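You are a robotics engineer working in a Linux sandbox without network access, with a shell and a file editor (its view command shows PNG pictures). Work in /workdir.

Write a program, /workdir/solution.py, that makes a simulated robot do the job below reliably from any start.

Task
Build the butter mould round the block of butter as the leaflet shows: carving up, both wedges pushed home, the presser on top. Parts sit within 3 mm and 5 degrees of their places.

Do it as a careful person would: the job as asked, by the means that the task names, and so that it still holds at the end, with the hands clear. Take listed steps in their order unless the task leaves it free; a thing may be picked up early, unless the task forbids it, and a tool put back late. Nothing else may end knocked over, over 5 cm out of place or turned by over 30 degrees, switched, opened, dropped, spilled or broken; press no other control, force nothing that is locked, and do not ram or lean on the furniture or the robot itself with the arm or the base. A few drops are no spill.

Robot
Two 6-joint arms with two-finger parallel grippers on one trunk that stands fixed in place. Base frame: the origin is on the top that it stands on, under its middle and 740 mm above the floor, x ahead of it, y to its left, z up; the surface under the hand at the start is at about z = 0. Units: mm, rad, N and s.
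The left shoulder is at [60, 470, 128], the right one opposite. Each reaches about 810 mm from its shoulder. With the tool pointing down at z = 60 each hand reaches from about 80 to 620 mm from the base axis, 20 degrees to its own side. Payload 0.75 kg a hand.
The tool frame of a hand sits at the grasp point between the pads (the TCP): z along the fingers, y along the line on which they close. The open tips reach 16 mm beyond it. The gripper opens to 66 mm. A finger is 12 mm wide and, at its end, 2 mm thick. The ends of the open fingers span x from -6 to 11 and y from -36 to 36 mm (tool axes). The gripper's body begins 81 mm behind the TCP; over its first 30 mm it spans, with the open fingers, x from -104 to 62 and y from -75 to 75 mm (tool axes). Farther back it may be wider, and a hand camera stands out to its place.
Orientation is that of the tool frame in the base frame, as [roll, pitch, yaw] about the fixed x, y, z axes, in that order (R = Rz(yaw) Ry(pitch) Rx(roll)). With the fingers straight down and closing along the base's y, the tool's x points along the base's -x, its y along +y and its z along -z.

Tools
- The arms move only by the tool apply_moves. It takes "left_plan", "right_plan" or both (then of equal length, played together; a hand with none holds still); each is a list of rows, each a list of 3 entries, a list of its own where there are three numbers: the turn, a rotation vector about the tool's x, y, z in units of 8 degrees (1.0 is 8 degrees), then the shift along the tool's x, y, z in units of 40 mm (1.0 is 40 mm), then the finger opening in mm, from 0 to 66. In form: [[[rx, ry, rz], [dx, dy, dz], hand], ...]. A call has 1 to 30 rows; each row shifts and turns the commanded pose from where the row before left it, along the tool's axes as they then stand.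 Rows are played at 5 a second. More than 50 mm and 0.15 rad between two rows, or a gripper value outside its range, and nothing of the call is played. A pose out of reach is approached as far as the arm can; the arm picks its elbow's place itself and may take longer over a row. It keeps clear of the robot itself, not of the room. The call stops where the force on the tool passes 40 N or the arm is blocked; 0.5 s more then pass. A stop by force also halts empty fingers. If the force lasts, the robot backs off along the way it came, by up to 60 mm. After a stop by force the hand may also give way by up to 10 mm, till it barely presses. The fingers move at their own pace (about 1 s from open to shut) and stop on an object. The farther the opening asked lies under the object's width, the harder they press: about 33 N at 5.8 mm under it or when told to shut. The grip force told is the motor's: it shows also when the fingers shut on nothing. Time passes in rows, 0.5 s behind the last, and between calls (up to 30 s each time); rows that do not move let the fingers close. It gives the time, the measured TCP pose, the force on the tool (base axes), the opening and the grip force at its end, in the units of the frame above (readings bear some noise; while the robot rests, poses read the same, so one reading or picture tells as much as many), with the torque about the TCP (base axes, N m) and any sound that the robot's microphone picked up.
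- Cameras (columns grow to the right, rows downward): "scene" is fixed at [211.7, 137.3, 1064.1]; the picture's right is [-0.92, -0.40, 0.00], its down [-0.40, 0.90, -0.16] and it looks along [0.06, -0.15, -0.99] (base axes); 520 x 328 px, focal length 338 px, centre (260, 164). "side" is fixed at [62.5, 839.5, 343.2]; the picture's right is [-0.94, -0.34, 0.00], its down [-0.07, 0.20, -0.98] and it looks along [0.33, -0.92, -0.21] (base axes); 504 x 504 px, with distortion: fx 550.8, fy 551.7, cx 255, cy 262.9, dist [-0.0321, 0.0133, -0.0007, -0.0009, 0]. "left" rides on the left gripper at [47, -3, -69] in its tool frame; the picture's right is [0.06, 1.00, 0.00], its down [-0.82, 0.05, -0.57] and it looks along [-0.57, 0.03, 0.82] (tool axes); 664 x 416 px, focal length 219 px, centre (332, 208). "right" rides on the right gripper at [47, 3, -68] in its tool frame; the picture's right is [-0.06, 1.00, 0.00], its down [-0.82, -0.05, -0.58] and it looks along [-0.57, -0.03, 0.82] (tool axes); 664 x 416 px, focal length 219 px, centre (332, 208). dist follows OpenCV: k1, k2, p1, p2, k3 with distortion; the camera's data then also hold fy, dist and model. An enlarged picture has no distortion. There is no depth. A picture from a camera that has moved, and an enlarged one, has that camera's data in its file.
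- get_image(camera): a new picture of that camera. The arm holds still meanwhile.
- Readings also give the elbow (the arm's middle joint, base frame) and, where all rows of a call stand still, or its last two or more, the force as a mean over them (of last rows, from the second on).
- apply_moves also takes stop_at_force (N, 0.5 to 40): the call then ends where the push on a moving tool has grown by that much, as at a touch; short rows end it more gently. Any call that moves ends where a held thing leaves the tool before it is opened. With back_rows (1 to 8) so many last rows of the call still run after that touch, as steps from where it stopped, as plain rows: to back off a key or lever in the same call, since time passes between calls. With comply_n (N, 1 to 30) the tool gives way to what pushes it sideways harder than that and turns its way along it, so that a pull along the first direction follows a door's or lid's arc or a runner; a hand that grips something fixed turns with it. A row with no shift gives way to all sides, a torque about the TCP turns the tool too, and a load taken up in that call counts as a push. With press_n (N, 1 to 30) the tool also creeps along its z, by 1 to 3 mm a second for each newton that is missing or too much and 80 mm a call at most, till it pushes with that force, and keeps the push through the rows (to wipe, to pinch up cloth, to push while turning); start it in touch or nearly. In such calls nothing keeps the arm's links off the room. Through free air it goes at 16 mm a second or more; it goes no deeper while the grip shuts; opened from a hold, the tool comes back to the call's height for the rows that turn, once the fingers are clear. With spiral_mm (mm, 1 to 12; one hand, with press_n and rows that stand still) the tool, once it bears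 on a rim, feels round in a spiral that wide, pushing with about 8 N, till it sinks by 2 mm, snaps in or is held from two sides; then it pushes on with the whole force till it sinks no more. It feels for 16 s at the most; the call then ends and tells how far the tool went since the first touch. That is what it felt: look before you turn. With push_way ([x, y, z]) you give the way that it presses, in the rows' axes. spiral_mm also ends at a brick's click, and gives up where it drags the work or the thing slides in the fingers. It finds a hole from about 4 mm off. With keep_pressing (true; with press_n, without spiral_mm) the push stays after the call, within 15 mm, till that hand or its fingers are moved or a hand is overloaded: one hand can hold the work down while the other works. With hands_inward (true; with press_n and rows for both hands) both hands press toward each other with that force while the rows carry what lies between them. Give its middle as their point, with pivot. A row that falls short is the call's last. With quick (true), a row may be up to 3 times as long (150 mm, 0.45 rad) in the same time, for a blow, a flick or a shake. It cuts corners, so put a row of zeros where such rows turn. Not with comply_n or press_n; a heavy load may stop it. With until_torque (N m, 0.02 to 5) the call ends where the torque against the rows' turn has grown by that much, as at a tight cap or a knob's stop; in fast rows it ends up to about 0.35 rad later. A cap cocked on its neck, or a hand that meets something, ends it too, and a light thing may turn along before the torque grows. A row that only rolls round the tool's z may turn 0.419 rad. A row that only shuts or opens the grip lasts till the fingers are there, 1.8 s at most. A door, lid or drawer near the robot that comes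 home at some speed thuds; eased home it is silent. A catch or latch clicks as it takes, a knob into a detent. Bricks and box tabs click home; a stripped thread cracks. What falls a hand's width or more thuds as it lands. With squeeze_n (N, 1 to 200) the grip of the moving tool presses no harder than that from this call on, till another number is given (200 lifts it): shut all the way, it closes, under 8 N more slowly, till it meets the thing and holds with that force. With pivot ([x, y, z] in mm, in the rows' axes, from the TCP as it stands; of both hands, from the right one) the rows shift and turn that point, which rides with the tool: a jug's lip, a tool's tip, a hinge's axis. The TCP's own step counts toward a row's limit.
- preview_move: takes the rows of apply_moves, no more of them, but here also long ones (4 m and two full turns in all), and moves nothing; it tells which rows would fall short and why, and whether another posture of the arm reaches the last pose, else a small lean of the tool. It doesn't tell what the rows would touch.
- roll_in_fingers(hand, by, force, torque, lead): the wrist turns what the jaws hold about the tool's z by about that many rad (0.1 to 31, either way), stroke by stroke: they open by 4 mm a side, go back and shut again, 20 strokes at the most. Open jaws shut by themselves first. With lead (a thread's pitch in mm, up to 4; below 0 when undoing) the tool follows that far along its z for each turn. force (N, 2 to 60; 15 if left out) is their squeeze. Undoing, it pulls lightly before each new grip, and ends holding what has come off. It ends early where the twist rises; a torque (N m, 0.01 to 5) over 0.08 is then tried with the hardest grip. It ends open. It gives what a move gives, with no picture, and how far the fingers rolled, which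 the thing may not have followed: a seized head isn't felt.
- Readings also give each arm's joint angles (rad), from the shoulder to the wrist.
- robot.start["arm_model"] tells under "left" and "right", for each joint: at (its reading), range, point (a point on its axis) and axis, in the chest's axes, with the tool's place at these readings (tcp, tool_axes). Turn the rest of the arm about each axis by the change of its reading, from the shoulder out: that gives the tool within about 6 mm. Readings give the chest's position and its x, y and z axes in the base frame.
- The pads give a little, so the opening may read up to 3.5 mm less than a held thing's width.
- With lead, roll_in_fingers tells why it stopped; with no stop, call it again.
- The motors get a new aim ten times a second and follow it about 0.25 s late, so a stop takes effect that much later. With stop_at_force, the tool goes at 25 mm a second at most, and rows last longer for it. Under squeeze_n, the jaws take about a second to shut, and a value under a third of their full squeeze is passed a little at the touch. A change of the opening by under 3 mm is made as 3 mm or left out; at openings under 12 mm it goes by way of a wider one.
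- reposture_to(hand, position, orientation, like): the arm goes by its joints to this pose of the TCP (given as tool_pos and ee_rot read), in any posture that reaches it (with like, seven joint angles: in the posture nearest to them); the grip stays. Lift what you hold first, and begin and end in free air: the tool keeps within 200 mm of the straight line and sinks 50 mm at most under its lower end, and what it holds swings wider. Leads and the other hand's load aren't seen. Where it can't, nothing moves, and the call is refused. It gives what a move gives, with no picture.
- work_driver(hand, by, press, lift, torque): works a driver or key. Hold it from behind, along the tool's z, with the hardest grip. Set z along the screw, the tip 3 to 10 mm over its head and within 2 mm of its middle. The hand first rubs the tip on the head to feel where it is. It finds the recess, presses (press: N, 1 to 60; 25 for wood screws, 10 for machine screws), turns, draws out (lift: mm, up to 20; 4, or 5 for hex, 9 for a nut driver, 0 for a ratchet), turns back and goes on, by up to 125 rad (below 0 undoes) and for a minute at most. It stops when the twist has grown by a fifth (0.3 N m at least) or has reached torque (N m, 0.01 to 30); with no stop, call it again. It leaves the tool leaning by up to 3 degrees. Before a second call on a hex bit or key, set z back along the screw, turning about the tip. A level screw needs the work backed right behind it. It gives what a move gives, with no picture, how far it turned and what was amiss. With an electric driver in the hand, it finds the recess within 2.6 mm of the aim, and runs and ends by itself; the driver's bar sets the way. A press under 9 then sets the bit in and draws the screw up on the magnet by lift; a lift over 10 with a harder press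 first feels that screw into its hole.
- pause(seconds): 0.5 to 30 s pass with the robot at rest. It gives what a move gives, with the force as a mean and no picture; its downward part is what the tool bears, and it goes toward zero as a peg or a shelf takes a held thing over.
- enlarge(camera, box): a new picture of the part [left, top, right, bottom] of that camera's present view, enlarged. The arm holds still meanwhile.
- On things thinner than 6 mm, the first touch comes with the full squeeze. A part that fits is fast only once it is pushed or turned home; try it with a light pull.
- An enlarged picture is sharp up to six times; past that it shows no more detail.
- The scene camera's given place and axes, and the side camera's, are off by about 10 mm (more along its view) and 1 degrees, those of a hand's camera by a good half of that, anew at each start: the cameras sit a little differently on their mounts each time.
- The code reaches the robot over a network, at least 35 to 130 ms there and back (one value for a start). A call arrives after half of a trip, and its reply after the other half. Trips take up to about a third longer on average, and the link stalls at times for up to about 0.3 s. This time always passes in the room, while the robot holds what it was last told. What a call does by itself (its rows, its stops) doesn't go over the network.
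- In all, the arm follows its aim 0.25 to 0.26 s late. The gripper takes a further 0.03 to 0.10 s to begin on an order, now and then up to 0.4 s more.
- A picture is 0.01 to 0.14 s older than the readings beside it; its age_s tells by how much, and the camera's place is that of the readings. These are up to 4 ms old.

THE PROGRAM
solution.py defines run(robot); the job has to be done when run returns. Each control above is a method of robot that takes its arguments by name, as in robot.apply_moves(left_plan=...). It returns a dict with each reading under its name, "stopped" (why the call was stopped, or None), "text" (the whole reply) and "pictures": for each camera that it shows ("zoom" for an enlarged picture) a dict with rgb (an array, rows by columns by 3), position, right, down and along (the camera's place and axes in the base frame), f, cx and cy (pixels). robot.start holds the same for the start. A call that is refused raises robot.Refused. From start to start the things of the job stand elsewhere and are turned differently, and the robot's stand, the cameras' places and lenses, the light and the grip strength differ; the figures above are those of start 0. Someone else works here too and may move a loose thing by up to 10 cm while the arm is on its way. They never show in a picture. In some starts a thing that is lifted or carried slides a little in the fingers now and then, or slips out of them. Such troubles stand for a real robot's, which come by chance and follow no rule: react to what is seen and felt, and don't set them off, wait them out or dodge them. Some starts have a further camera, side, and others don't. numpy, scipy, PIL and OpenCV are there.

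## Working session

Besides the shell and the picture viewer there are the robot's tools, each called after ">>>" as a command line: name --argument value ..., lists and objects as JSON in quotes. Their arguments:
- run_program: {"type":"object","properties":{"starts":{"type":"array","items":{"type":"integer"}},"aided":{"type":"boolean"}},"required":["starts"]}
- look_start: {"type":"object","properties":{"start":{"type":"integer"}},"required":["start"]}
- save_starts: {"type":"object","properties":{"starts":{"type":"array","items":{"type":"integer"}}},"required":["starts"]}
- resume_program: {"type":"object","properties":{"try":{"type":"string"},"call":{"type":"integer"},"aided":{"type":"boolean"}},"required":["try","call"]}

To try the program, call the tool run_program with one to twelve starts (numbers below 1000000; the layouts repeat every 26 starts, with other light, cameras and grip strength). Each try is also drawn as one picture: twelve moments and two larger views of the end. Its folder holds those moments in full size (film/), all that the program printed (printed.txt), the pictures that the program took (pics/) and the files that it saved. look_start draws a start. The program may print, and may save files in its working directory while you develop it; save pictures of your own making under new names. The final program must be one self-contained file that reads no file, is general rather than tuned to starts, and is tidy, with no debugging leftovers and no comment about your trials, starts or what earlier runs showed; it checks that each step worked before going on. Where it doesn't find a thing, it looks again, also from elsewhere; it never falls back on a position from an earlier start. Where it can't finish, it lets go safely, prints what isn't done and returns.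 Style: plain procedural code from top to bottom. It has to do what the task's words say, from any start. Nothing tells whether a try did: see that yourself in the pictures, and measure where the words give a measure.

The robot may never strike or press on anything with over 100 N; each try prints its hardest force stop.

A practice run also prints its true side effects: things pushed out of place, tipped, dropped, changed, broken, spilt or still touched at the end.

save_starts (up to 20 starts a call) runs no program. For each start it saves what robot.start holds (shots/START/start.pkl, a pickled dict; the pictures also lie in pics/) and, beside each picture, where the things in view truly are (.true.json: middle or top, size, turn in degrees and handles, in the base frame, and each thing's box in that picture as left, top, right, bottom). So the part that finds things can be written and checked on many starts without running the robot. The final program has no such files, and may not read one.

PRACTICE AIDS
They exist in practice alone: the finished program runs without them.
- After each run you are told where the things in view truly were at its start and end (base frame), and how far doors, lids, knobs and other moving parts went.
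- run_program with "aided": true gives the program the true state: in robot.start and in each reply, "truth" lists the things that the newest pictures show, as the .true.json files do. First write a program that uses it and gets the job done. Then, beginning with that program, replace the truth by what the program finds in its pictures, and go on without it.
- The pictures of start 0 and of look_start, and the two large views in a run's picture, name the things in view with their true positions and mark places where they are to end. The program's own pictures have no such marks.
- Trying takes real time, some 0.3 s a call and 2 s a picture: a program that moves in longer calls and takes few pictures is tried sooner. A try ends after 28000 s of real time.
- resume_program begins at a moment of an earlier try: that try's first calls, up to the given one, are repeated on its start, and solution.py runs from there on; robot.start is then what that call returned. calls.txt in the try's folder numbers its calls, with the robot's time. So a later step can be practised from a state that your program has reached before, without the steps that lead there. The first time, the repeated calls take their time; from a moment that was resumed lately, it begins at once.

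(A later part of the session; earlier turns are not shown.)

```bash
cd /workdir && cat src/40_motion.py src/50_look.py
```

```text
# ---------------------------------------------------------------- moving an arm

# q: the joints as read. aim: where the last order would leave them in free air. side: the way each joint
# last moved. errors: what the six readings and the shoulder's place are off by, and spread: the covariance
# of that. bias: how the true tool pose is turned and shifted beyond that, where the hand now is.
ARM = {hand: dict(side=np.zeros(6), opening=66, load=None, errors=np.zeros(9), bias=np.eye(4),
                  spread=np.diag([0.015, 0.02, 0.02, 0.04, 0.04, 0.04, 5, 5, 1]) ** 2) for hand in HANDS}
LINK = {}
# How far a hand may be from where even a well known arm puts it.
HAND_LEEWAY = np.array([2.5, 2.5, 2.5, 0.012, 0.012, 0.012])


class Trouble(Exception):
    """A step did not work."""


def model_pose(hand, q, errors):
    return shift(*errors[6:]) @ tool_at(hand, q + errors[:6])


def true_pose(hand, q):
    tool, bias = model_pose(hand, q, ARM[hand]['errors']), ARM[hand]['bias']
    return frame(bias[:3, :3] @ tool[:3, :3], tool[:3, 3] + bias[:3, 3])


def reach(hand, tool):
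    """Joint readings at which the hand truly has this pose, or None."""
    bias, errors = ARM[hand]['bias'], ARM[hand]['errors']
    q = joints_for(hand, frame(bias[:3, :3].T @ tool[:3, :3], tool[:3, 3] - bias[:3, 3] - errors[6:]))
    if q is None or np.any(q - errors[:6] < JOINT_LOW) or np.any(q - errors[:6] > JOINT_HIGH):
        return None
    return q - errors[:6]


def hand_doubt(hand):
    """How each error of the arm moves the hand where it now is, and the covariance of the hand's pose."""
    arm = ARM[hand]
    back = inv(model_pose(hand, arm['q'], arm['errors']))
    slopes = np.transpose([to_steps(back @ model_pose(hand, arm['q'], arm['errors'] + step)) * 1e4
                           for step in np.eye(9) / 1e4])
    return slopes, slopes @ arm['spread'] @ slopes.T + np.diag(HAND_LEEWAY ** 2)


def learn(hand, lasting):
    """Take over the hand's pose as the cameras saw it: for this place, or also as a lesson on the arm's errors."""
    arm, seen = ARM[hand], world(hand)
    if lasting:
        slopes, doubt = hand_doubt(hand)
        gain = arm['spread'] @ slopes.T @ inv(doubt)
        arm['errors'] = arm['errors'] + gain @ to_steps(inv(model_pose(hand, arm['q'], arm['errors'])) @ seen)
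        arm['spread'] = arm['spread'] - gain @ slopes @ arm['spread']
    tool = model_pose(hand, arm['q'], arm['errors'])
    arm['bias'] = frame(seen[:3, :3] @ tool[:3, :3].T, seen[:3, 3] - tool[:3, 3])


def note(reply):
    """Take over the readings of a reply."""
    for hand in HANDS:
        if hand + '_tool_pos' in reply:
            arm = ARM[hand]
            arm['q'], arm['gap'] = np.delete(reply[hand + '_joint angles'], 2), reply[hand + '_finger_gap']
            arm['force'] = np.array(reply[hand + '_wrist_force'])
            put(hand, None, true_pose(hand, arm['q']), GRIPPER)
            put(hand + ' finger 1', hand, shift(y=arm['gap'] / 2), FINGER)
            put(hand + ' finger 2', hand, shift(y=-arm['gap'] / 2), mirrored(FINGER, 1, -1)[len(FINGER):])


def order_for(hand, q, side):
    """The pose to command so that the joints come to rest at q, allowing for sag and friction."""
    upper, lower = np.sin(q[1] + 0.2), np.sin(q[1] + q[2])
    sag = np.array([0, 18 * upper + 12 * lower, 9.5 * lower, 0, 0, 0])
    play = np.array([3.6, 2.8, 2, 2.8, 2.3, 5]) + 0.4 * abs(sag)
    return tool_at(hand, q + (side * play - sag) / 1000)


def drive(hand, path, pace=1.0, **options):
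    """Take the arm through a list of joint angles. Returns why it was stopped, or None."""
    arm = ARM[hand]
    orders = [order_for(hand, arm['aim'], arm['side'])]
    for q in path:
        moves = ((q - arm['aim']) * arm['side'] > 0) | (abs(q - arm['aim']) > 0.002)
        arm['side'] = np.where(moves, np.sign(q - arm['aim']), arm['side'])
        arm['aim'] = np.where(moves, q, arm['aim'])
        orders += between(orders[-1], order_for(hand, arm['aim'], arm['side']), 48 * pace, 0.145 * pace)
    rows = []
    for before, after in zip(orders, orders[1:] + orders[-1:]):
        steps = to_steps(inv(before) @ after)
        rows.append([(steps[3:] / np.radians(8)).tolist(), (steps[:3] / 40).tolist(), arm['opening']])
    for some in np.array_split(np.arange(len(rows)), len(rows) // 30 + 1):
        reply = LINK['robot'].apply_moves(**{hand + '_plan': [rows[k] for k in some]}, **options)
        note(reply)
        if reply['stopped']:
            arm.update(aim=arm['q'], side=np.zeros(6))
            return reply['stopped']
    return None


def straight(hand, start, goal, mm=8):
    """Joint angles along the straight way between two tool poses, or None if it leaves the reach."""
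    path = [reach(hand, tool) for tool in between(start, goal, mm, mm / 200)]
    if any(q is None for q in path) or abs(np.diff(path + path[-1:], axis=0)).max() > 0.5:
        return None
    return path


def aimed(hand):
    """The true pose that the hand is heading for."""
    return true_pose(hand, ARM[hand]['aim'])


def push_to(hand, goal, mm=8, **options):
    """Aim the hand at a pose along a straight line, even if something holds it back."""
    path = straight(hand, aimed(hand), goal, mm)
    if path is None:
        raise Trouble(f'the {hand} hand cannot reach that far')
    return drive(hand, path, **options)


def miss_of(hand, goal):
    """Points that matter, in the tool's axes: the foot of its load, or the jaws. And how far they are off."""
    points = oblong(-8, 8, -30, 30, 13)
    if ARM[hand]['load']:
        points = carry(inv(world(hand)) @ world(ARM[hand]['load']), foot_of(ARM[hand]['load']))
    return points, carry(world(hand), points) - carry(goal, points)


def allow_for(hand, points, miss):
    """Put a miss down to errors of the joints, so that the next move makes up for it. Each joint that
    moves brings in a small error of its own, so as few of them are used as will do."""
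    q = ARM[hand]['q']
    moved = [carry(true_pose(hand, q + step), points) - carry(true_pose(hand, q), points) for step in np.eye(6) / 1e3]
    slopes, miss = (np.array(moved) * (1, 1, 0.5)).reshape(6, -1).T * 1e3, (miss * (1, 1, 0.5)).ravel()
    options = []
    for used in itertools.product((0, 1), repeat=6):
        some = slopes * used
        error = np.linalg.solve(some.T @ some + 4e3 * np.eye(6), some.T @ miss)
        options.append((norm(miss - some @ error) ** 2 + norm(0.002 * some) ** 2 + 4e3 * error @ error, error))
    error = min(options, key=lambda option: option[0])[1]
    ARM[hand]['aim'] = ARM[hand]['aim'] + 0.85 * error
    return error.any()


def go_to(hand, goal, mm=12, within=1.5):
    """Bring the hand to a pose through free air, in a straight line, and correct what it falls short."""
    for tries_left in range(5, -1, -1):
        stopped = push_to(hand, goal, mm)
        points, miss = miss_of(hand, goal)
        if stopped or norm(miss.mean(0)) > 9:
            raise Trouble(f'the {hand} hand met something')
        if norm(miss * (1, 1, 0.5), axis=1).max() < within or not tries_left or not allow_for(hand, points, miss):
            return


def set_fingers(hand, opening, **options):
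    ARM[hand]['opening'] = float(opening)
    drive(hand, [], **options)


# ---------------------------------------------------------------- keeping clear

def box_points(box, spacing):
    """Points over the surface of a box."""
    axes = [np.linspace(low, high, int((high - low) / spacing) + 2) for low, high in np.reshape(box, (3, 2))]
    points = np.stack(np.meshgrid(*axes), -1).reshape(-1, 3)
    return points[np.any((points == points.min(0)) | (points == points.max(0)), 1)]


def finger_points():
    rings = np.concatenate([np.linspace(low, high, count, endpoint=False) for low, high, count
                            in zip(FINGER_OUTLINES, FINGER_OUTLINES[1:], (7, 3, 2))])
    return np.r_[rings, (rings + np.roll(rings, 1, 1)) / 2].reshape(-1, 3)


FINGER_POINTS = finger_points()
BODY_POINTS = np.concatenate([box_points(box, 35) for box in GRIPPER_BOXES])
# The robot's own post and arm mounts, and the far end of its working space.
FIXED_BOXES = [(-50, 50, -50, 50, 0, 40), (-25, 25, -25, 25, 0, 1100), (770, 900, -1500, 1500, 0, 500)] + [
    (-60, 60 + x, y - half, y + half, 0, height) for y in (-470, 470)
    for x, half, height in ((65, 65, 170), (108, 45, 15), (80, 80, 15), (45, 108, 15))]


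def jaw_points(opening):
    finger = FINGER_POINTS + (0, opening / 2, 0)
    return np.r_[finger, finger * (1, -1, 1)]


def hand_points(opening):
    return np.r_[jaw_points(opening)[::2], BODY_POINTS]


def thing_points(name, pose):
    return carry(pose, np.concatenate([box_points(box, 15) for box in BOXES[kind(name)]]))


def hand_boxes(tool, opening):
    boxes = list(GRIPPER_BOXES)
    for points in np.split(FINGER_POINTS[:len(FINGER_POINTS) // 2], 4):
        low, high = points.min(0) + (0, opening / 2, -6), points.max(0) + (2, opening / 2 + 2, 0)
        boxes += [(low[0], high[0], y0, y1, low[2], high[2]) for y0, y1 in ((low[1], high[1]), (-high[1], -low[1]))]
    return [(tool, box) for box in boxes]


def arm_boxes(hand, q):
    elbow, wrist, _ = arm_links(hand, q)
    boxes = []
    for start, end in ((SHOULDER[hand], elbow), (elbow, wrist)):
        way = end - start
        pose = shift(*start) @ rot_z(np.arctan2(way[1], way[0])) @ rot_y(np.arctan2(norm(way[:2]), way[2]))
        boxes.append((pose, (-45, 45, -50, 50, -30, norm(way) + 35)))
    return boxes


def thing_boxes(names):
    return [(world(name), box) for name in names for box in BOXES[kind(name)]]


def surroundings(hand, leave_out=(), other_arm=True):
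    """All that this hand has to keep clear of, as (pose, box)."""
    boxes = [(np.eye(4), box) for box in FIXED_BOXES]
    names = things()
    if other_arm:
        other = OTHER[hand]
        boxes += arm_boxes(other, ARM[other]['q']) + hand_boxes(world(other), ARM[other]['gap'])
        names += things(other)
    return boxes + thing_boxes(name for name in names if name not in leave_out)


def distance_to(boxes, points):
    """For each row of points, the least distance to the boxes."""
    least = np.full(len(points), 1e3)
    middle = points.mean(1)
    radius = norm(points - middle[:, None], axis=2).max()
    for pose, box in boxes:
        low, high = np.array(box[::2]), np.array(box[1::2])
        centre, half = carry(pose, (low + high) / 2), (high - low) / 2
        near = norm(np.maximum(abs((middle - centre) @ pose[:3, :3]) - half, 0), axis=1) < radius + 60
        if near.any():
            out = abs((points[near] - centre) @ pose[:3, :3]) - half
            distance = np.sqrt(np.sum(np.maximum(out, 0) ** 2, 2)) + np.minimum(out.max(2), 0)
            least[near] = np.minimum(least[near], distance.min(1))
    return least


def clearance(hand, path, points, boxes, table=True):
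    """For each posture, the room left round the arm and round these points of its tool."""
    outline = np.array([carry(true_pose(hand, q), points) for q in path])
    limbs = np.array([np.linspace(*arm_links(hand, q)[:2], 7) for q in path])
    room = np.minimum(distance_to(boxes, outline), distance_to(boxes, limbs) - 45)
    return np.minimum(room, outline[..., 2].min(1)) if table else room


def joint_line(start, goal, step=0.03):
    count = int(np.max(abs(goal - start) * (1, 1, 0.8, 0.5, 0.6, 0.3)) / step) + 1
    return list(np.linspace(start, goal, count + 1)[1:])


def find_route(hand, goal):
    """Postures that lead from here to the goal with room to spare, or None."""
    arm = ARM[hand]
    points = hand_points(arm['gap'])
    if arm['load']:
        points = np.r_[points, thing_points(arm['load'], inv(world(hand)) @ world(arm['load']))]
    boxes, start = surroundings(hand), arm['q']
    ends = np.array([start, goal])
    room_at_ends = np.minimum(clearance(hand, ends, points, boxes), 25) - 2

    def is_free(a, b):
        """The wanted room is 25 mm, less only near the two ends."""
        line = np.array(joint_line(a, b))
        wanted = np.minimum((room_at_ends + 45 * norm(line[:, None] - ends, axis=2)).min(1), 25)
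        return all(np.all(clearance(hand, line[k::4], points, boxes) > wanted[k::4])
                   for k in range(min(4, len(line))))

    trees = [[[start]], [[goal]]]
    for attempt in range(400):
        grown, other = trees[attempt % 2], trees[1 - attempt % 2]
        way = grown[0]
        if attempt:
            if attempt < 7 or RANDOM.random() < 0.5:
                way = grown[-1 if attempt < 7 else RANDOM.integers(len(grown))]
                rise = (0, 0, 45) if attempt < 7 else RANDOM.normal((0, 0, 35), 30)
                step = reach(hand, shift(*rise) @ true_pose(hand, way[-1]))
            else:
                target = start + (goal - start) * RANDOM.random()
                target += RANDOM.normal((0, -0.3, 0, 0, 0, 0), (0.3, 0.35, 0.35, 0.15, 0.35, 0.4))
                target = np.clip(target, JOINT_LOW, JOINT_HIGH)
                way = min(grown, key=lambda branch: norm(branch[-1] - target))
                step = way[-1] + (target - way[-1]) * min(1, RANDOM.uniform(0.1, 0.7) / norm(target - way[-1]))
            if step is None or not is_free(way[-1], step):
                continue
            way = way + [step]
            grown.append(way)
        rest = min(other, key=lambda branch: norm(branch[-1] - way[-1]))
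        if is_free(way[-1], rest[-1]):
            stops = (way + rest[::-1])[::-1 if attempt % 2 else 1]
            route = [stops.pop(0)]
            while stops:
                far = next((k for k in range(len(stops) - 1, 0, -1) if is_free(route[-1], stops[k])), 0)
                route.append(stops[far])
                stops = stops[far + 1:]
            return route
    return None


def travel(hand, goal):
    """Take the arm to a posture, round whatever is in the way."""
    ARM[hand]['bias'] = np.eye(4)
    route = find_route(hand, goal)
    if route is None:
        raise Trouble(f'no clear way for the {hand} hand')
    path = []
    for start, end in zip(route, route[1:]):
        count = len(joint_line(start, end, 0.04 if ARM[hand]['load'] else 0.055)) + 2
        share = np.arange(1, count + 1) / count
        path += list(start + np.outer(share - 0.1 * np.sin(2 * np.pi * share), end - start))
    if drive(hand, path):
        raise Trouble(f'the {hand} hand met something')
    ARM[hand]['aim'] = ARM[hand]['q']


# ---------------------------------------------------------------- looking

# Leeways: the likely size of shifts along x, y, z and of turns about them.
GRIP_LEEWAY = (2, 0.5, 2, 0.025, 0.04, 0.015)
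LOOSE = (2, 2, 2, 0.03, 0.02, 0.03)
# The play of a part in its rack or in the mould.
PLAY = {
    'plate': (0.4, 0.4, 0.1, 0.002, 0.002, 0.008), 'butter': (2, 2, 1, 0.01, 0.01, 0.03),
    'side board': (0.3, 0.3, 0.1, 0.02, 0.001, 0.002), 'end board': (0.4, 0.4, 0.1, 0.01, 0.01, 0.01),
    'wedge': (0.7, 1.5, 1, 0.04, 0.02, 0.03), 'tie bar': (0.7, 0.7, 0.2, 0.01, 0.003, 0.01),
    'presser': (1, 1, 1, 0.01, 0.01, 0.01),
}
# The whole view of each hand's camera.
WHOLE = {}


def leeway(name, mm):
    """How far a thing on the table may be from where it is thought to be. The butter may rest on its slab's rim."""
    return (mm, mm, 3, 0.07, 0.04, mm / 80) if name == 'butter' else (mm, mm, 0.05, 0.001, 0.001, mm / 80)


def camera_pose(picture):
    u, _, v = np.linalg.svd(np.transpose([picture['right'], picture['down'], picture['along']]))
    return frame(u @ v, picture['position'])


def view_of(camera, picture):
    return dict(camera=camera + ' camera', rgb=np.asarray(picture['rgb'], np.float32), f=picture['f'],
                centre=np.array([picture['cx'], picture['cy']]))


def zoom_box(whole, points, margin):
    """The part of a camera's whole view that holds these points, with a margin in mm round them."""
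    size = np.array(whole['rgb'].shape[1::-1])
    pixels, depth = project(whole, points)
    border = margin * whole['f'] / np.maximum(depth, 30)[:, None] + 3
    low, high = np.clip((pixels - border).min(0), 0, size), np.clip((pixels + border).max(0), 0, size)
    half = size * np.clip(max((high - low) / size), 1 / 6, 1) / 2
    middle = np.clip((low + high) / 2, half, size - half)
    return np.r_[middle - half, middle + half].round().astype(int).tolist()


def take(camera, points=None, margin=0):
    """A new picture, enlarged round the points if there are any."""
    robot = LINK['robot']
    if points is None:
        return view_of(camera, robot.get_image(camera=camera)['pictures'][camera])
    box = zoom_box(WHOLE[camera], points, margin)
    return view_of(camera, robot.enlarge(camera=camera, box=box)['pictures']['zoom'])


def wake(robot):
    """Read the start, and find out from the fingers how each hand's camera sits."""
    LINK['robot'] = robot
    note(robot.start)
    WHOLE.update({hand: view_of(hand, robot.start['pictures'][hand]) for hand in HANDS})
    put('scene camera', None, camera_pose(robot.start['pictures']['scene']))
    for hand in HANDS:
        arm, camera = ARM[hand], hand + ' camera'
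        arm['aim'] = arm['q']
        put(camera, hand, inv(world(hand)) @ camera_pose(robot.start['pictures'][hand]))
        tips = carry(world(hand), np.array([[0, y, z] for y in (-45, 45) for z in (16, -20)]))
        sights = [(take(hand, tips, 15), [hand + ' finger 1', hand + ' finger 2'])]
        motion = best_motion(sights, world(hand), steps_grid(x=(14, 1.4), y=(14, 1.4), z=(14, 2)), 1.1)
        move_node(camera, inv(motion) @ world(camera))
        fit(sights, {camera: (5, 5, 5, 0.006, 0.006, 0.006)}, (8, 5, 3, 2, 1.5, 1), {camera: NODES[camera]['home']})


def lock_on(hand, view, names, doubt):
    """Shift the hand's supposed pose so that the things roughly match its picture. Returns by how much."""
    middle, eye = corners_of(names).mean(0), world(hand + ' camera')
    way = (middle - eye[:3, 3]) / norm(middle - eye[:3, 3])
    side = np.cross(eye[:3, 1], way)
    pivot = frame(np.c_[side / norm(side), np.cross(way, side) / norm(side), way], middle)
    for extent in (doubt, doubt / 4):
        turn = min(extent / 300, 0.1)
        steps = steps_grid(x=(extent, extent / 7), y=(extent, extent / 7), z=(extent / 2, extent / 2),
                           rz=(turn, turn / 3))
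        move_node(hand, inv(best_motion([(view, names)], pivot, steps, extent / 10 + 0.3)) @ world(hand))
    return norm((carry(world(hand + ' camera') @ inv(eye), middle) - middle) @ pivot[:3, :2])


def find_slip(sights, hand, extents):
    """Shift the supposed place of a hand's load between its fingers so that it matches the pictures."""
    grip, sights = hand + ' grip', [(view, [ARM[hand]['load']]) for view, _ in sights]
    for extent in extents:
        steps = steps_grid(x=(extent, extent / 7), z=(extent, extent / 7), ry=(extent / 45, extent / 450))
        move_node(grip, best_motion(sights, world(grip), steps, extent / 10) @ world(grip))


def base_of(name):
    """The thing on the table, or the hand, that carries this one."""
    while NODES[name]['parent'] is not None:
        name = NODES[name]['parent']
    return name


def look(hands, name, doubt, also=None):
    """Fit the hands, a thing and what carries it to new pictures from these hands' cameras.

    doubt is how far off, in mm, the hands may be; also names a further thing to fit.
    Returns whether the pictures show it all as expected.
    """
    base = base_of(name)
    names = list(dict.fromkeys(things(base) + (things(also) if also else [])))
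    free, expected = {hand: hand_doubt(hand)[1] for hand in hands}, {}
    standing = [each for each in names if NODES[each]['parent'] is None]
    for each in names:
        if base_of(each) in HANDS:
            free[NODES[each]['parent']] = GRIP_LEEWAY
        elif each == name and base == 'bed':
            free[each] = LOOSE
        elif each not in standing:
            free[each], expected[each] = PLAY[kind(each)], NODES[each]['home']
    points = corners_of(names)
    if base in HANDS and base not in hands:
        names += [base + ' finger 1', base + ' finger 2']
    sights = [(take(hand, points, doubt + 8), names) for hand in hands]
    before = {node: NODES[node]['pose'] for node in [*free, *standing]}
    best = (0, before)
    for attempt, scale in enumerate((0.5, 1, 1.6)):
        set_poses(before)
        room = 1
        if attempt or doubt > 5:
            jumps = [lock_on(hand, view, things(also or base), max(doubt, 10) * scale)
                     for hand, (view, _) in zip(hands, sights)]
            room = max(3, min(jumps) - 4)
        if attempt and base in HANDS:
            find_slip(sights, base, (45, 12, 3)[2 - attempt:])
        share = fit(sights, free | {each: leeway(each, room) for each in standing}, expected=before | expected)
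        score = min(share[name] + 0.1, *[view['share'] for view, _ in sights])
        if score > best[0]:
            best = (score, {node: NODES[node]['pose'] for node in before})
        if score > 0.75:
            break
    set_poses(best[1] if best[0] > 0.5 else before)
    for hand in hands:
        learn(hand, standing and doubt > 5 and best[0] > 0.75)
    return best[0] > 0.5
```

```bash
cd /workdir && cat src/60_survey.py src/70_plan.py
```

```text
# ---------------------------------------------------------------- finding the things on the table

CELL = 4
SPOTS = np.stack(np.meshgrid(np.arange(-40, 860, CELL), np.arange(-780, 780, CELL), [TABLE_TOP],
                             indexing='ij'), -1)[:, :, 0]
# How far the tints of a stuff may stray in light and shade.
STRAY = np.array([0.33, 0.085, 0.035])
NOWHERE = shift(z=-2000) @ rot_z(-np.pi / 2)
PARKED = np.array([-0.1, -0.6, 1.8, 0, 2.0, 0])
OVERVIEWS = [np.array([swing, *bends, 0, 2.05, 0]) for swing, *bends in (
    (0.7, -0.25, 1.35), (0.3, -0.6, 1.8), (0.3, 0.15, 0.95), (1.1, -0.25, 1.35), (-0.4, -0.25, 1.35), (0.8, 0.15, 0.95))]
STOCK = {
    'leaflet': {}, 'bed': {},
    'long rack': {'side board 1': shift(y=-26, z=8), 'side board 2': shift(y=26, z=8)},
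    'short rack': {'end board 1': shift(y=-26, z=8), 'end board 2': shift(y=26, z=8)},
    'wedge rack': {'wedge 1': shift(x=-31, z=8), 'wedge 2': shift(x=31, z=8)},
    'butter': {}, 'plate': {}, 'presser': {}, 'tie bar 1': {}, 'tie bar 2': {},
}


def panorama(camera, count):
    """A camera's whole view, made of count x count enlarged pictures."""
    whole = take(camera)
    size = np.array(whole['rgb'].shape[1::-1])
    view = dict(whole, f=whole['f'] * count, centre=whole['centre'] * count,
                rgb=cv2.resize(whole['rgb'], None, fx=count, fy=count))
    for corner in np.array(list(itertools.product(range(count), repeat=2))):
        box = np.r_[np.floor(size * corner / count), np.ceil(size * (corner + 1) / count)].astype(int).tolist()
        tile = view_of(camera, LINK['robot'].enlarge(camera=camera, box=box)['pictures']['zoom'])
        scale = view['f'] / tile['f']
        warp = np.c_[scale * np.eye(2), view['centre'] - 0.5 - scale * (tile['centre'] - 0.5)]
        cv2.warpAffine(tile['rgb'], warp, view['rgb'].shape[1::-1], view['rgb'], borderMode=cv2.BORDER_TRANSPARENT)
    return view


def tints_at(view, points):
    pixels = (project(view, points)[0] - 0.5).astype(np.float32)
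    return np.log(cv2.remap(cv2.GaussianBlur(view['rgb'], (0, 0), 1), pixels, None, cv2.INTER_LINEAR) + 6) @ TINTS.T


def stuff_map(view):
    """For each spot and each stuff: from -1 (not that) to 1 (that), 0 where nothing can be told."""
    pixels, depth = project(view, SPOTS)
    seen, tints = inside(view, pixels) & (depth > 50), tints_at(view, SPOTS)
    table = np.median(tints[seen & (tints[..., 1] < np.percentile(tints[seen, 1], 30))], 0)
    usual = (LOG_COLOUR - LOG_COLOUR[0]) @ TINTS.T + table
    likeness = dict(zip(STUFFS, np.exp(-0.25 * np.sum(((tints - usual[:, None, None]) / STRAY) ** 2, -1))))
    bare = cv2.erode((seen & (likeness['table'] > 0.5)).astype(np.uint8), np.ones((7, 7)))
    if bare.any():
        seen &= cv2.dilate(cv2.fillConvexPoly(bare, cv2.convexHull(cv2.findNonZero(bare)), 1), np.ones((9, 9))) > 0
    likeness['walnut'] = likeness['hole'] = likeness['walnut'] + likeness['hole']
    likeness['table'] += likeness['white'] / 2
    likeness['pin'] = 0 * bare
    share = np.stack([likeness[stuff] for stuff in STUFFS], -1)
    share /= np.maximum(share.max(-1, keepdims=True), 0.1)
    return (2 * share - 1) * (seen * (1 - share[..., STUFFS.index('black')]))[..., None]


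def footprint(view, name):
    """The spots that a thing covers as this camera sees it, with their stuffs, and the spots just round them."""
    names, eye = things(name), world(view['camera'])[:3, 3]
    corners = corners_of(names)
    shadow = eye + (corners - eye) * np.minimum(eye[2] / np.maximum(eye[2] - corners[:, 2:], 1), 4)
    cells = (shadow - SPOTS[0, 0])[:, :2] / CELL
    low, high = (cells.min(0) - 4).astype(int), (cells.max(0) + 5).astype(int)
    cells = np.mgrid[low[0]:high[0], low[1]:high[1]].reshape(2, -1).T
    stuff = cast(view, project(view, SPOTS[0, 0] + CELL * np.c_[cells, 0 * cells[:, 0]])[0], names)[2]
    away = cv2.distanceTransform((stuff == 0).reshape(high - low).astype(np.uint8), cv2.DIST_L2, 3).ravel()
    return cells[stuff > 0], stuff[stuff > 0], cells[(away > 1.2) & (away < 3.5)]


def map_values(odds, cells, stuff):
    return odds[np.clip(cells[..., 0], 0, odds.shape[0] - 1), np.clip(cells[..., 1], 0, odds.shape[1] - 1), stuff]


def slide(view, odds, name, pose, extent):
    """Shift a thing from this pose to where its colours match best. Returns the match and the new pose."""
    move_node(name, pose)
    cells, stuff, round_it = footprint(view, name)
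    if not len(cells):
        return -1, pose
    step = 1 + len(cells) // 300
    shifts = np.mgrid[-extent:extent + 1, -extent:extent + 1].reshape(2, -1, 1).transpose(1, 2, 0)
    match = (map_values(odds, cells[::step] + shifts, stuff[::step]).mean(1)
             + map_values(odds, round_it[::1 + len(round_it) // 200] + shifts, 0).mean(1)) / 2
    return match.max(), shift(*CELL * shifts[match.argmax(), 0]) @ pose


def likely_poses(view, odds, name, former):
    """The poses on the table at which a thing's colours match, best first, each with its match."""
    solids, box = [solid for each in things(name) for solid in NODES[each]['solids']], BOXES[kind(name)][0]
    size = np.sqrt((box[1] - box[0]) * (box[3] - box[2])) / CELL
    heat = odds[..., list({STUFFS.index(solid['stuff']) for solid in solids})].max(-1)
    heat = cv2.GaussianBlur(np.maximum(heat, 0), (0, 0), size / 3)
    peaks = np.argwhere((heat == cv2.dilate(heat, np.ones((int(size), int(size))))) & (heat > 0.2))
    eye, height = world(view['camera'])[:3, 3], max(box[5] for box in BOXES[kind(name)]) / 2
    turns = heading(former) + np.radians(range(-30, 31, 15) if name == 'leaflet' else range(-90, 90, 15))
    found = []
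    for peak in sorted(peaks.tolist(), key=lambda cell: -heat[tuple(cell)])[:7]:
        spot = SPOTS[tuple(peak)] + (eye - SPOTS[tuple(peak)]) * height / eye[2]
        poses, extent = [shift(*spot[:2]) @ rot_z(turn) for turn in turns], int(size / 2) + 2
        for turn in (0.13, 0.06, 0.03, 0.015, 0):
            match, pose = max((slide(view, odds, name, pose, extent) for pose in poses), key=lambda pair: pair[0])
            poses, extent = [pose @ rot_z(sign * turn) for sign in (-1, 0, 1)], 4
        found.append((match, pose))
    return sorted(found, key=lambda pair: -pair[0])


def is_carved(view, name):
    """Whether both ends of a plate's top are patterned."""
    spots = np.stack(np.meshgrid(np.arange(22, 46), np.arange(-16, 17), [15]), -1)[:, :, 0]
    return min(tints_at(view, carry(world(name), spots * (sign, 1, 1)))[..., 0].std() for sign in (-1, 1)) > 0.1


def see_grooves(view, board):
    """Turn a side board's model round if the notches of its grooves show on its other face."""
    spots = np.array([[[x + step, y, 85] for x in (-65, 65) for step in (-2, 0, 2)] for y in (-3.5, 3.5)])
    notched, plain = tints_at(view, carry(world(board), spots))[..., 0].mean(1)
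    if notched > plain:
        NODES[board].update({key: NODES[board][key] @ HALF_TURN for key in ('pose', 'home')})


def is_there(view, name):
    """Whether a picture shows a thing at or very near the place where it is thought to be."""
    former = world(name)
    share = fit([(view, things(name))], {name: leeway(name, 4)})['all']
    move_node(name, former)
    return share > 0.6


def search(view, wanted):
    """Look for these things in a picture of the table. Returns the ones that it does not show well."""
    odds = stuff_map(view)
    former = {name: world(name) for name in wanted}
    for name in wanted:
        move_node(name, NOWHERE)
    missing = []
    for name in wanted:
        unexplained = cast(view, project(view, SPOTS.reshape(-1, 3))[0])[2].reshape(SPOTS.shape[:2]) == 0
        best = (0.7 if name == 'leaflet' else 1.15, NOWHERE)
        for match, pose in likely_poses(view, odds * unexplained[..., None], name, former[name])[:3]:
            move_node(name, pose)
            if match + 0.9 < best[0] or name in ('plate', 'presser') and is_carved(view, name) != (name == 'plate'):
                continue
            share = fit([(view, things(name))], {name: leeway(name, 6)}, (8, 6, 4, 2.5, 1.5))['all']
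            if match + share > best[0]:
                best = (match + share, world(name))
        move_node(name, best[1])
        if best[1] is NOWHERE:
            missing.append(name)
        for board in things(name):
            if kind(board) == 'side board' and name == 'long rack' and name not in missing:
                see_grooves(view, board)
    for name in missing:
        move_node(name, former[name])
    return missing


def align_cameras(scene, views):
    """Make the scene camera and the hands agree on where the things are."""
    names = [name for name in things() if world(name)[2, 3] > -10]
    free = {name: leeway(name, 30) for name in names if NODES[name]['parent'] is None}
    free |= {hand: hand_doubt(hand)[1] for hand in views} | {'scene camera': (10, 10, 20, 0.017, 0.017, 0.017)}
    expected = {hand: world(hand) for hand in views} | {'scene camera': NODES['scene camera']['home']}
    sights = [(scene, names)]
    for hand, view in views.items():
        for doubt in (70, 15):
            lock_on(hand, view, names, doubt)
        if fit([(view, names)], {hand: (20, 20, 20, 0.1, 0.1, 0.1)}, (12, 8, 6, 4, 2.5))['all'] > 0.4:
            sights.append((view, names))
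        else:
            move_node(hand, expected[hand])
    fit(sights, free, (6, 4, 2.5, 1.5), expected)
    for hand, view in views.items():
        learn(hand, any(view is seen for seen, _ in sights))


def park(hand):
    if abs(ARM[hand]['q'] - PARKED).max() > 0.1:
        travel(hand, PARKED)


def survey(needed, first=False):
    """Bring the picture of the table up to date, looking from more places till the needed things are found."""
    for hand in HANDS:
        park(hand)
    scene = panorama('scene', 3)
    loose = [name for name in things() if NODES[name]['parent'] is None]
    wanted = [name for name in loose if first or not is_there(scene, name)]
    wanted = search(scene, wanted)
    for posture in OVERVIEWS:
        if not first and not set(wanted) & set(needed):
            break
        views = {}
        for hand in HANDS:
            if not ARM[hand]['load']:
                set_fingers(hand, 66)
                travel(hand, posture)
                views[hand] = panorama(hand, 2)
        align_cameras(scene, views)
        for view in views.values():
            wanted = search(view, wanted)
        first = False
    if set(wanted) & set(needed):
        raise Trouble('cannot find the ' + ', the '.join(kind(name) for name in wanted if name in needed))


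# ---------------------------------------------------------------- how the parts go together

PAD = shift(3.5, 0, 13)
# For each kind of part, in the leaflet's order:
#   seats    its places on the bed
#   hover    the height over the seat at which it is clear of the whole mould
#   entry    heights over the seat at which it is lined up on its way down
#   slack    how well it has to be lined up
#   press    how far below its seat the hand aims
#   grips    (places along it, heights, turns of the jaws, width between them)
#   lift     how far it goes straight up when it is taken
#   squeeze  the grip force
PARTS = {
    'plate': dict(seats=[shift(z=18)], hover=58, entry=(11,), slack=1.2, press=3, lift=25, squeeze=200,
                  grips=[((0, 15, 30, 42), (8,), (0,), 58)]),
    'butter': dict(seats=[shift(z=33)], hover=45, entry=(5,), slack=1.4, press=0.5, lift=25, squeeze=5.5,
                   grips=[((0, 6, 12), (34, 22), (0,), 53)]),
    'side board': dict(seats=[turn @ shift(y=36, z=12) for turn in (np.eye(4), HALF_TURN)], hover=105, entry=(70, 10),
                       slack=1.6, press=3, lift=35, squeeze=200, grips=[((0, 22, 44), (72,), (0,), 12)]),
    'end board': dict(seats=[shift(x=x, z=18) @ rot_z(np.pi / 2) for x in (-65, 65)], hover=110, entry=(83,),
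                      slack=1.5, press=3, lift=35, squeeze=200, grips=[((0, 11, 22), (68,), (0,), 10)]),
    'wedge': dict(seats=[turn @ shift(y=45, z=18.3) @ rot_x(-0.058) for turn in (np.eye(4), HALF_TURN)], hover=100,
                  entry=(83, 49), slack=1.8, press=3, lift=45, squeeze=200,
                  grips=[((0,), (87, 58), (0,), 13), ((0,), (87, 50), (90,), 24)]),
    'tie bar': dict(seats=[shift(x=x, z=97) @ rot_z(np.pi / 2) for x in (-80.3, 80.3)], hover=42, entry=(23,),
                    slack=1.2, press=3, lift=25, squeeze=200, grips=[((0, 12, 24, 38), (8,), (0,), 16)]),
    'presser': dict(seats=[shift(z=77)], hover=55, entry=(23,), slack=0.8, press=0, lift=25, squeeze=200,
                    grips=[((0,), (47,), (0, 45, 90, 135), 32)]),
}
# The parts that are known to sit right, each with its seat.
SEATED = {}


def ways_round(part, seat):
    """A side board has its grooves inward; every other part fits both ways round."""
    return [seat] if kind(part) == 'side board' else [seat, seat @ HALF_TURN]


def grasps(part):
    """The ways to hold a part, with the tool's pose in the part's axes, the most natural first."""
    found = []
    for places, heights, turns, width in PARTS[kind(part)]['grips']:
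        places = sorted({sign * place for place in places for sign in (-1, 1)})
        for place, height, turn, flip, lean in itertools.product(places, heights, turns, (0, 180), range(-50, 51, 10)):
            pose = shift(x=place, z=height) @ rot_z(np.radians(turn + flip)) @ rot_y(np.radians(lean))
            cost = (lean / 35) ** 2 + (place / (10 if part == 'butter' else 45)) ** 2 + (heights[0] - height) / 20
            found.append(dict(pose=pose @ rot_x(np.pi) @ inv(PAD), width=width, cost=cost))
    return sorted(found, key=lambda grasp: grasp['cost'])


def opening_for(grasp, room):
    return min(66, grasp['width'] + 2 * room)


def strain(hand, tools, opening, boxes):
    """How awkward these tool poses are for the arm: near its limits or near things. Infinite if impossible."""
    path = [reach(hand, tool) for tool in tools]
    if any(q is None for q in path) or np.ptp(path, axis=0).max() > 1.2:
        return np.inf
    stretch = min(q[2] for q in path)
    limit = min(np.minimum(JOINT_HIGH - q, q - JOINT_LOW).min() for q in path)
    if stretch < 0.5 or limit < 0.07:
        return np.inf
    room = min(clearance(hand, path, jaw_points(opening), boxes, False).min() + 2,
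               clearance(hand, path, BODY_POINTS, boxes).min() - 8)
    if room < 4:
        return np.inf
    return (max(0, 12 - room) / 8) ** 2 + (max(0, 0.95 - stretch) / 0.35) ** 2 + (max(0, 0.2 - limit) / 0.15) ** 2


def backed(tool, distance):
    return tool @ shift(z=-distance)


def in_hand(hand):
    return inv(world(hand)) @ world(ARM[hand]['load'])


def lift_for(part):
    return PARTS[kind(part)]['hover' if rides_on(part, 'bed') else 'lift']


def takings(hand, part):
    """The grasps with which this hand can take a part, or the one with which it has it, each with its cost."""
    if base_of(part) in HANDS:
        held = base_of(part) == hand
        return [dict(pose=inv(in_hand(hand)), width=ARM[hand]['width'], cost=0)] if held else []
    boxes, found = surroundings(hand, (), False), []
    for grasp in grasps(part):
        tool = world(part) @ grasp['pose']
        tools = [tool, backed(tool, 25), backed(tool, 55), shift(z=lift_for(part)) @ tool]
        found.append(dict(grasp, cost=grasp['cost'] + strain(hand, tools, opening_for(grasp, room_for(part)), boxes)))
    return sorted((grasp for grasp in found if grasp['cost'] < np.inf), key=lambda grasp: grasp['cost'])


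def room_for(part):
    """How far each jaw stays from a part while the hand comes for it."""
    return 5 if rides_on(part, 'bed') else 11


def seatings(hand, part, seat, choices, limit):
    """The ways for this hand to bring a part to a seat, as plans, the cheapest first."""
    boxes, found = surroundings(hand, [part], False), []
    hover = PARTS[kind(part)]['hover']
    for grasp in choices:
        if len(found) >= limit and grasp['cost'] > found[limit - 1]['cost']:
            break
        for way in ways_round(part, seat):
            tool = world('bed') @ way @ grasp['pose']
            tools = [tool, backed(tool, 30), shift(z=hover / 2) @ tool, shift(z=hover) @ tool]
            cost = grasp['cost'] + strain(hand, tools, opening_for(grasp, 4), boxes)
            if cost < np.inf:
                found.append(dict(cost=cost, part=part, hand=hand, grasp=grasp, seat=way))
        found.sort(key=lambda plan: plan['cost'])
    return found[:limit]


def hands_apart(giving, taking):
    """The room between two hands that hold the same part."""
    boxes = hand_boxes(giving['pose'], giving['width'])
    tools = [backed(taking['pose'], distance) for distance in (0, 20, 45)]
    jaws = distance_to(boxes, np.array([carry(tool, jaw_points(taking['width'])) for tool in tools]))
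    bodies = distance_to(boxes, np.array([carry(tool, BODY_POINTS) for tool in tools]))
    return min(jaws.min(), bodies.min() - 15)


def plan_meeting(giver, part, giving, taking):
    """The best pose in the air for a part to change hands, or None."""
    taker, best = OTHER[giver], (2, None)
    boxes = surroundings(giver, [part], False)
    for x, y, z, turn in itertools.product((200, 300), (0, -90, 90), (110, 170), np.radians(range(0, 360, 30))):
        pose = shift(x, y, z) @ rot_z(turn)
        tool = pose @ giving['pose']
        cost = z / 400 + strain(giver, [tool, backed(tool, 45)], 40, boxes)
        if cost < best[0] and distance_to(boxes, thing_points(part, pose)[None])[0] > 40:
            others = boxes + arm_boxes(giver, reach(giver, tool))
            cost += strain(taker, [pose @ backed(taking['pose'], distance) for distance in (0, 55)], 66, others)
            if cost < best[0]:
                best = (cost, pose)
    return best[1]


def plan_handover(giver, part, seat, choices):
    """The best way for one hand to take a part and for the other one to bring it to a seat, or None."""
    endings = seatings(OTHER[giver], part, seat, grasps(part), 80) if choices else []
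    pairs = sorted(itertools.product(choices, endings), key=lambda pair: pair[0]['cost'] + pair[1]['cost'])
    for giving, ending in itertools.islice((pair for pair in pairs if hands_apart(pair[0], pair[1]['grasp']) > 5), 8):
        meeting = plan_meeting(giver, part, giving, ending['grasp'])
        if meeting is not None:
            return dict(ending, cost=giving['cost'] + ending['cost'] + 2, giving=giving, meeting=meeting)
    return None


def plan_carry(parts, seats):
    """The best way to bring one of these parts to the hardest of these seats, with one hand or with both."""
    choices = {(hand, part): takings(hand, part) for hand in HANDS for part in parts}
    best = []
    for seat in seats:
        plans = [plan for (hand, part), found in choices.items() for plan in seatings(hand, part, seat, found, 1)]
        if not plans or min(plan['cost'] for plan in plans) > 5:
            plans += filter(None, (plan_handover(hand, part, seat, found) for (hand, part), found in choices.items()))
        if plans:
            best.append(min(plans, key=lambda plan: plan['cost']))
    if not best:
        raise Trouble(f'neither hand can bring the {kind(parts[0])} to its place')
    return max(best, key=lambda plan: plan['cost'])


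def lookouts(hand, target, boxes):
    """Postures from which a hand's camera sees a point, at most two from each side."""
    for bearing in np.radians(range(0, 360, 20)):
        for rise in np.radians((30, 48)):
            for distance, lean in itertools.product((250, 310, 380), np.radians((20, 5, 40))):
                facing = shift(*target) @ rot_z(bearing)
                eye = carry(facing, distance * np.array([np.cos(rise), 0, np.sin(rise)]))
                tool = frame((facing @ rot_y(lean) @ rot_x(np.pi))[:3, :3], eye)
                q = reach(hand, tool @ shift(*-NODES[hand + ' camera']['pose'][:3, 3]))
                if q is not None and q[2] > 0.6 and clearance(hand, [q], hand_points(66), boxes)[0] > 35:
                    yield q
                    break


def blind_view(hand, points):
    """What an enlarged picture of these points would be like, without taking it."""
    view = WHOLE[hand]
    box = zoom_box(view, points, 8)
    scale = view['rgb'].shape[1] / (box[2] - box[0])
    return dict(view, f=view['f'] * scale, centre=(view['centre'] - box[:2]) * scale)


def plan_lookout(hand, part, seat, in_hand):
    """The posture from which the other hand best sees the part go into its seat, or None."""
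    helper, entry = OTHER[hand], PARTS[kind(part)]['entry']
    kept = {name: dict(node) for name, node in NODES.items()}
    boxes = surroundings(helper, [part], False)
    for height in (PARTS[kind(part)]['hover'] + 10, 0, entry[-1]):
        tool = shift(z=height) @ world('bed') @ seat @ inv(in_hand)
        boxes += hand_boxes(tool, 40) + [(tool @ in_hand, BOXES[kind(part)][0])]
        if reach(hand, tool) is not None:
            boxes += arm_boxes(hand, reach(hand, tool))
    move_node(hand, tool)
    attach(part, None, tool @ in_hand)
    names = [name for name in things('bed') if name != part] + [part]
    points = corners_of(names)

    def knowledge(each):
        view = blind_view(each, points)
        marks = edge_marks(view, names, 12)
        slopes = sensitivity(view, marks, [part, hand, helper])
        return slopes.T * np.where(norm(marks['change'], axis=1) > 0.2, 1, 0.2) @ slopes

    known = knowledge(hand) + np.diag(np.tile((2 * HAND_LEEWAY) ** -2, 3))
    best = (np.inf, None)
    for q in lookouts(helper, (tool @ in_hand)[:3, 3] * (0.5, 0.5, 1) + world('bed')[:3, 3] / 2, boxes):
        move_node(helper, true_pose(helper, q))
        doubt = np.diag(inv(known + knowledge(helper)))[:6] @ np.array([1, 1, 1, 50, 50, 50]) ** 2
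        if doubt < best[0]:
            best = (doubt, q)
    NODES.update(kept)
    return best[1]
```

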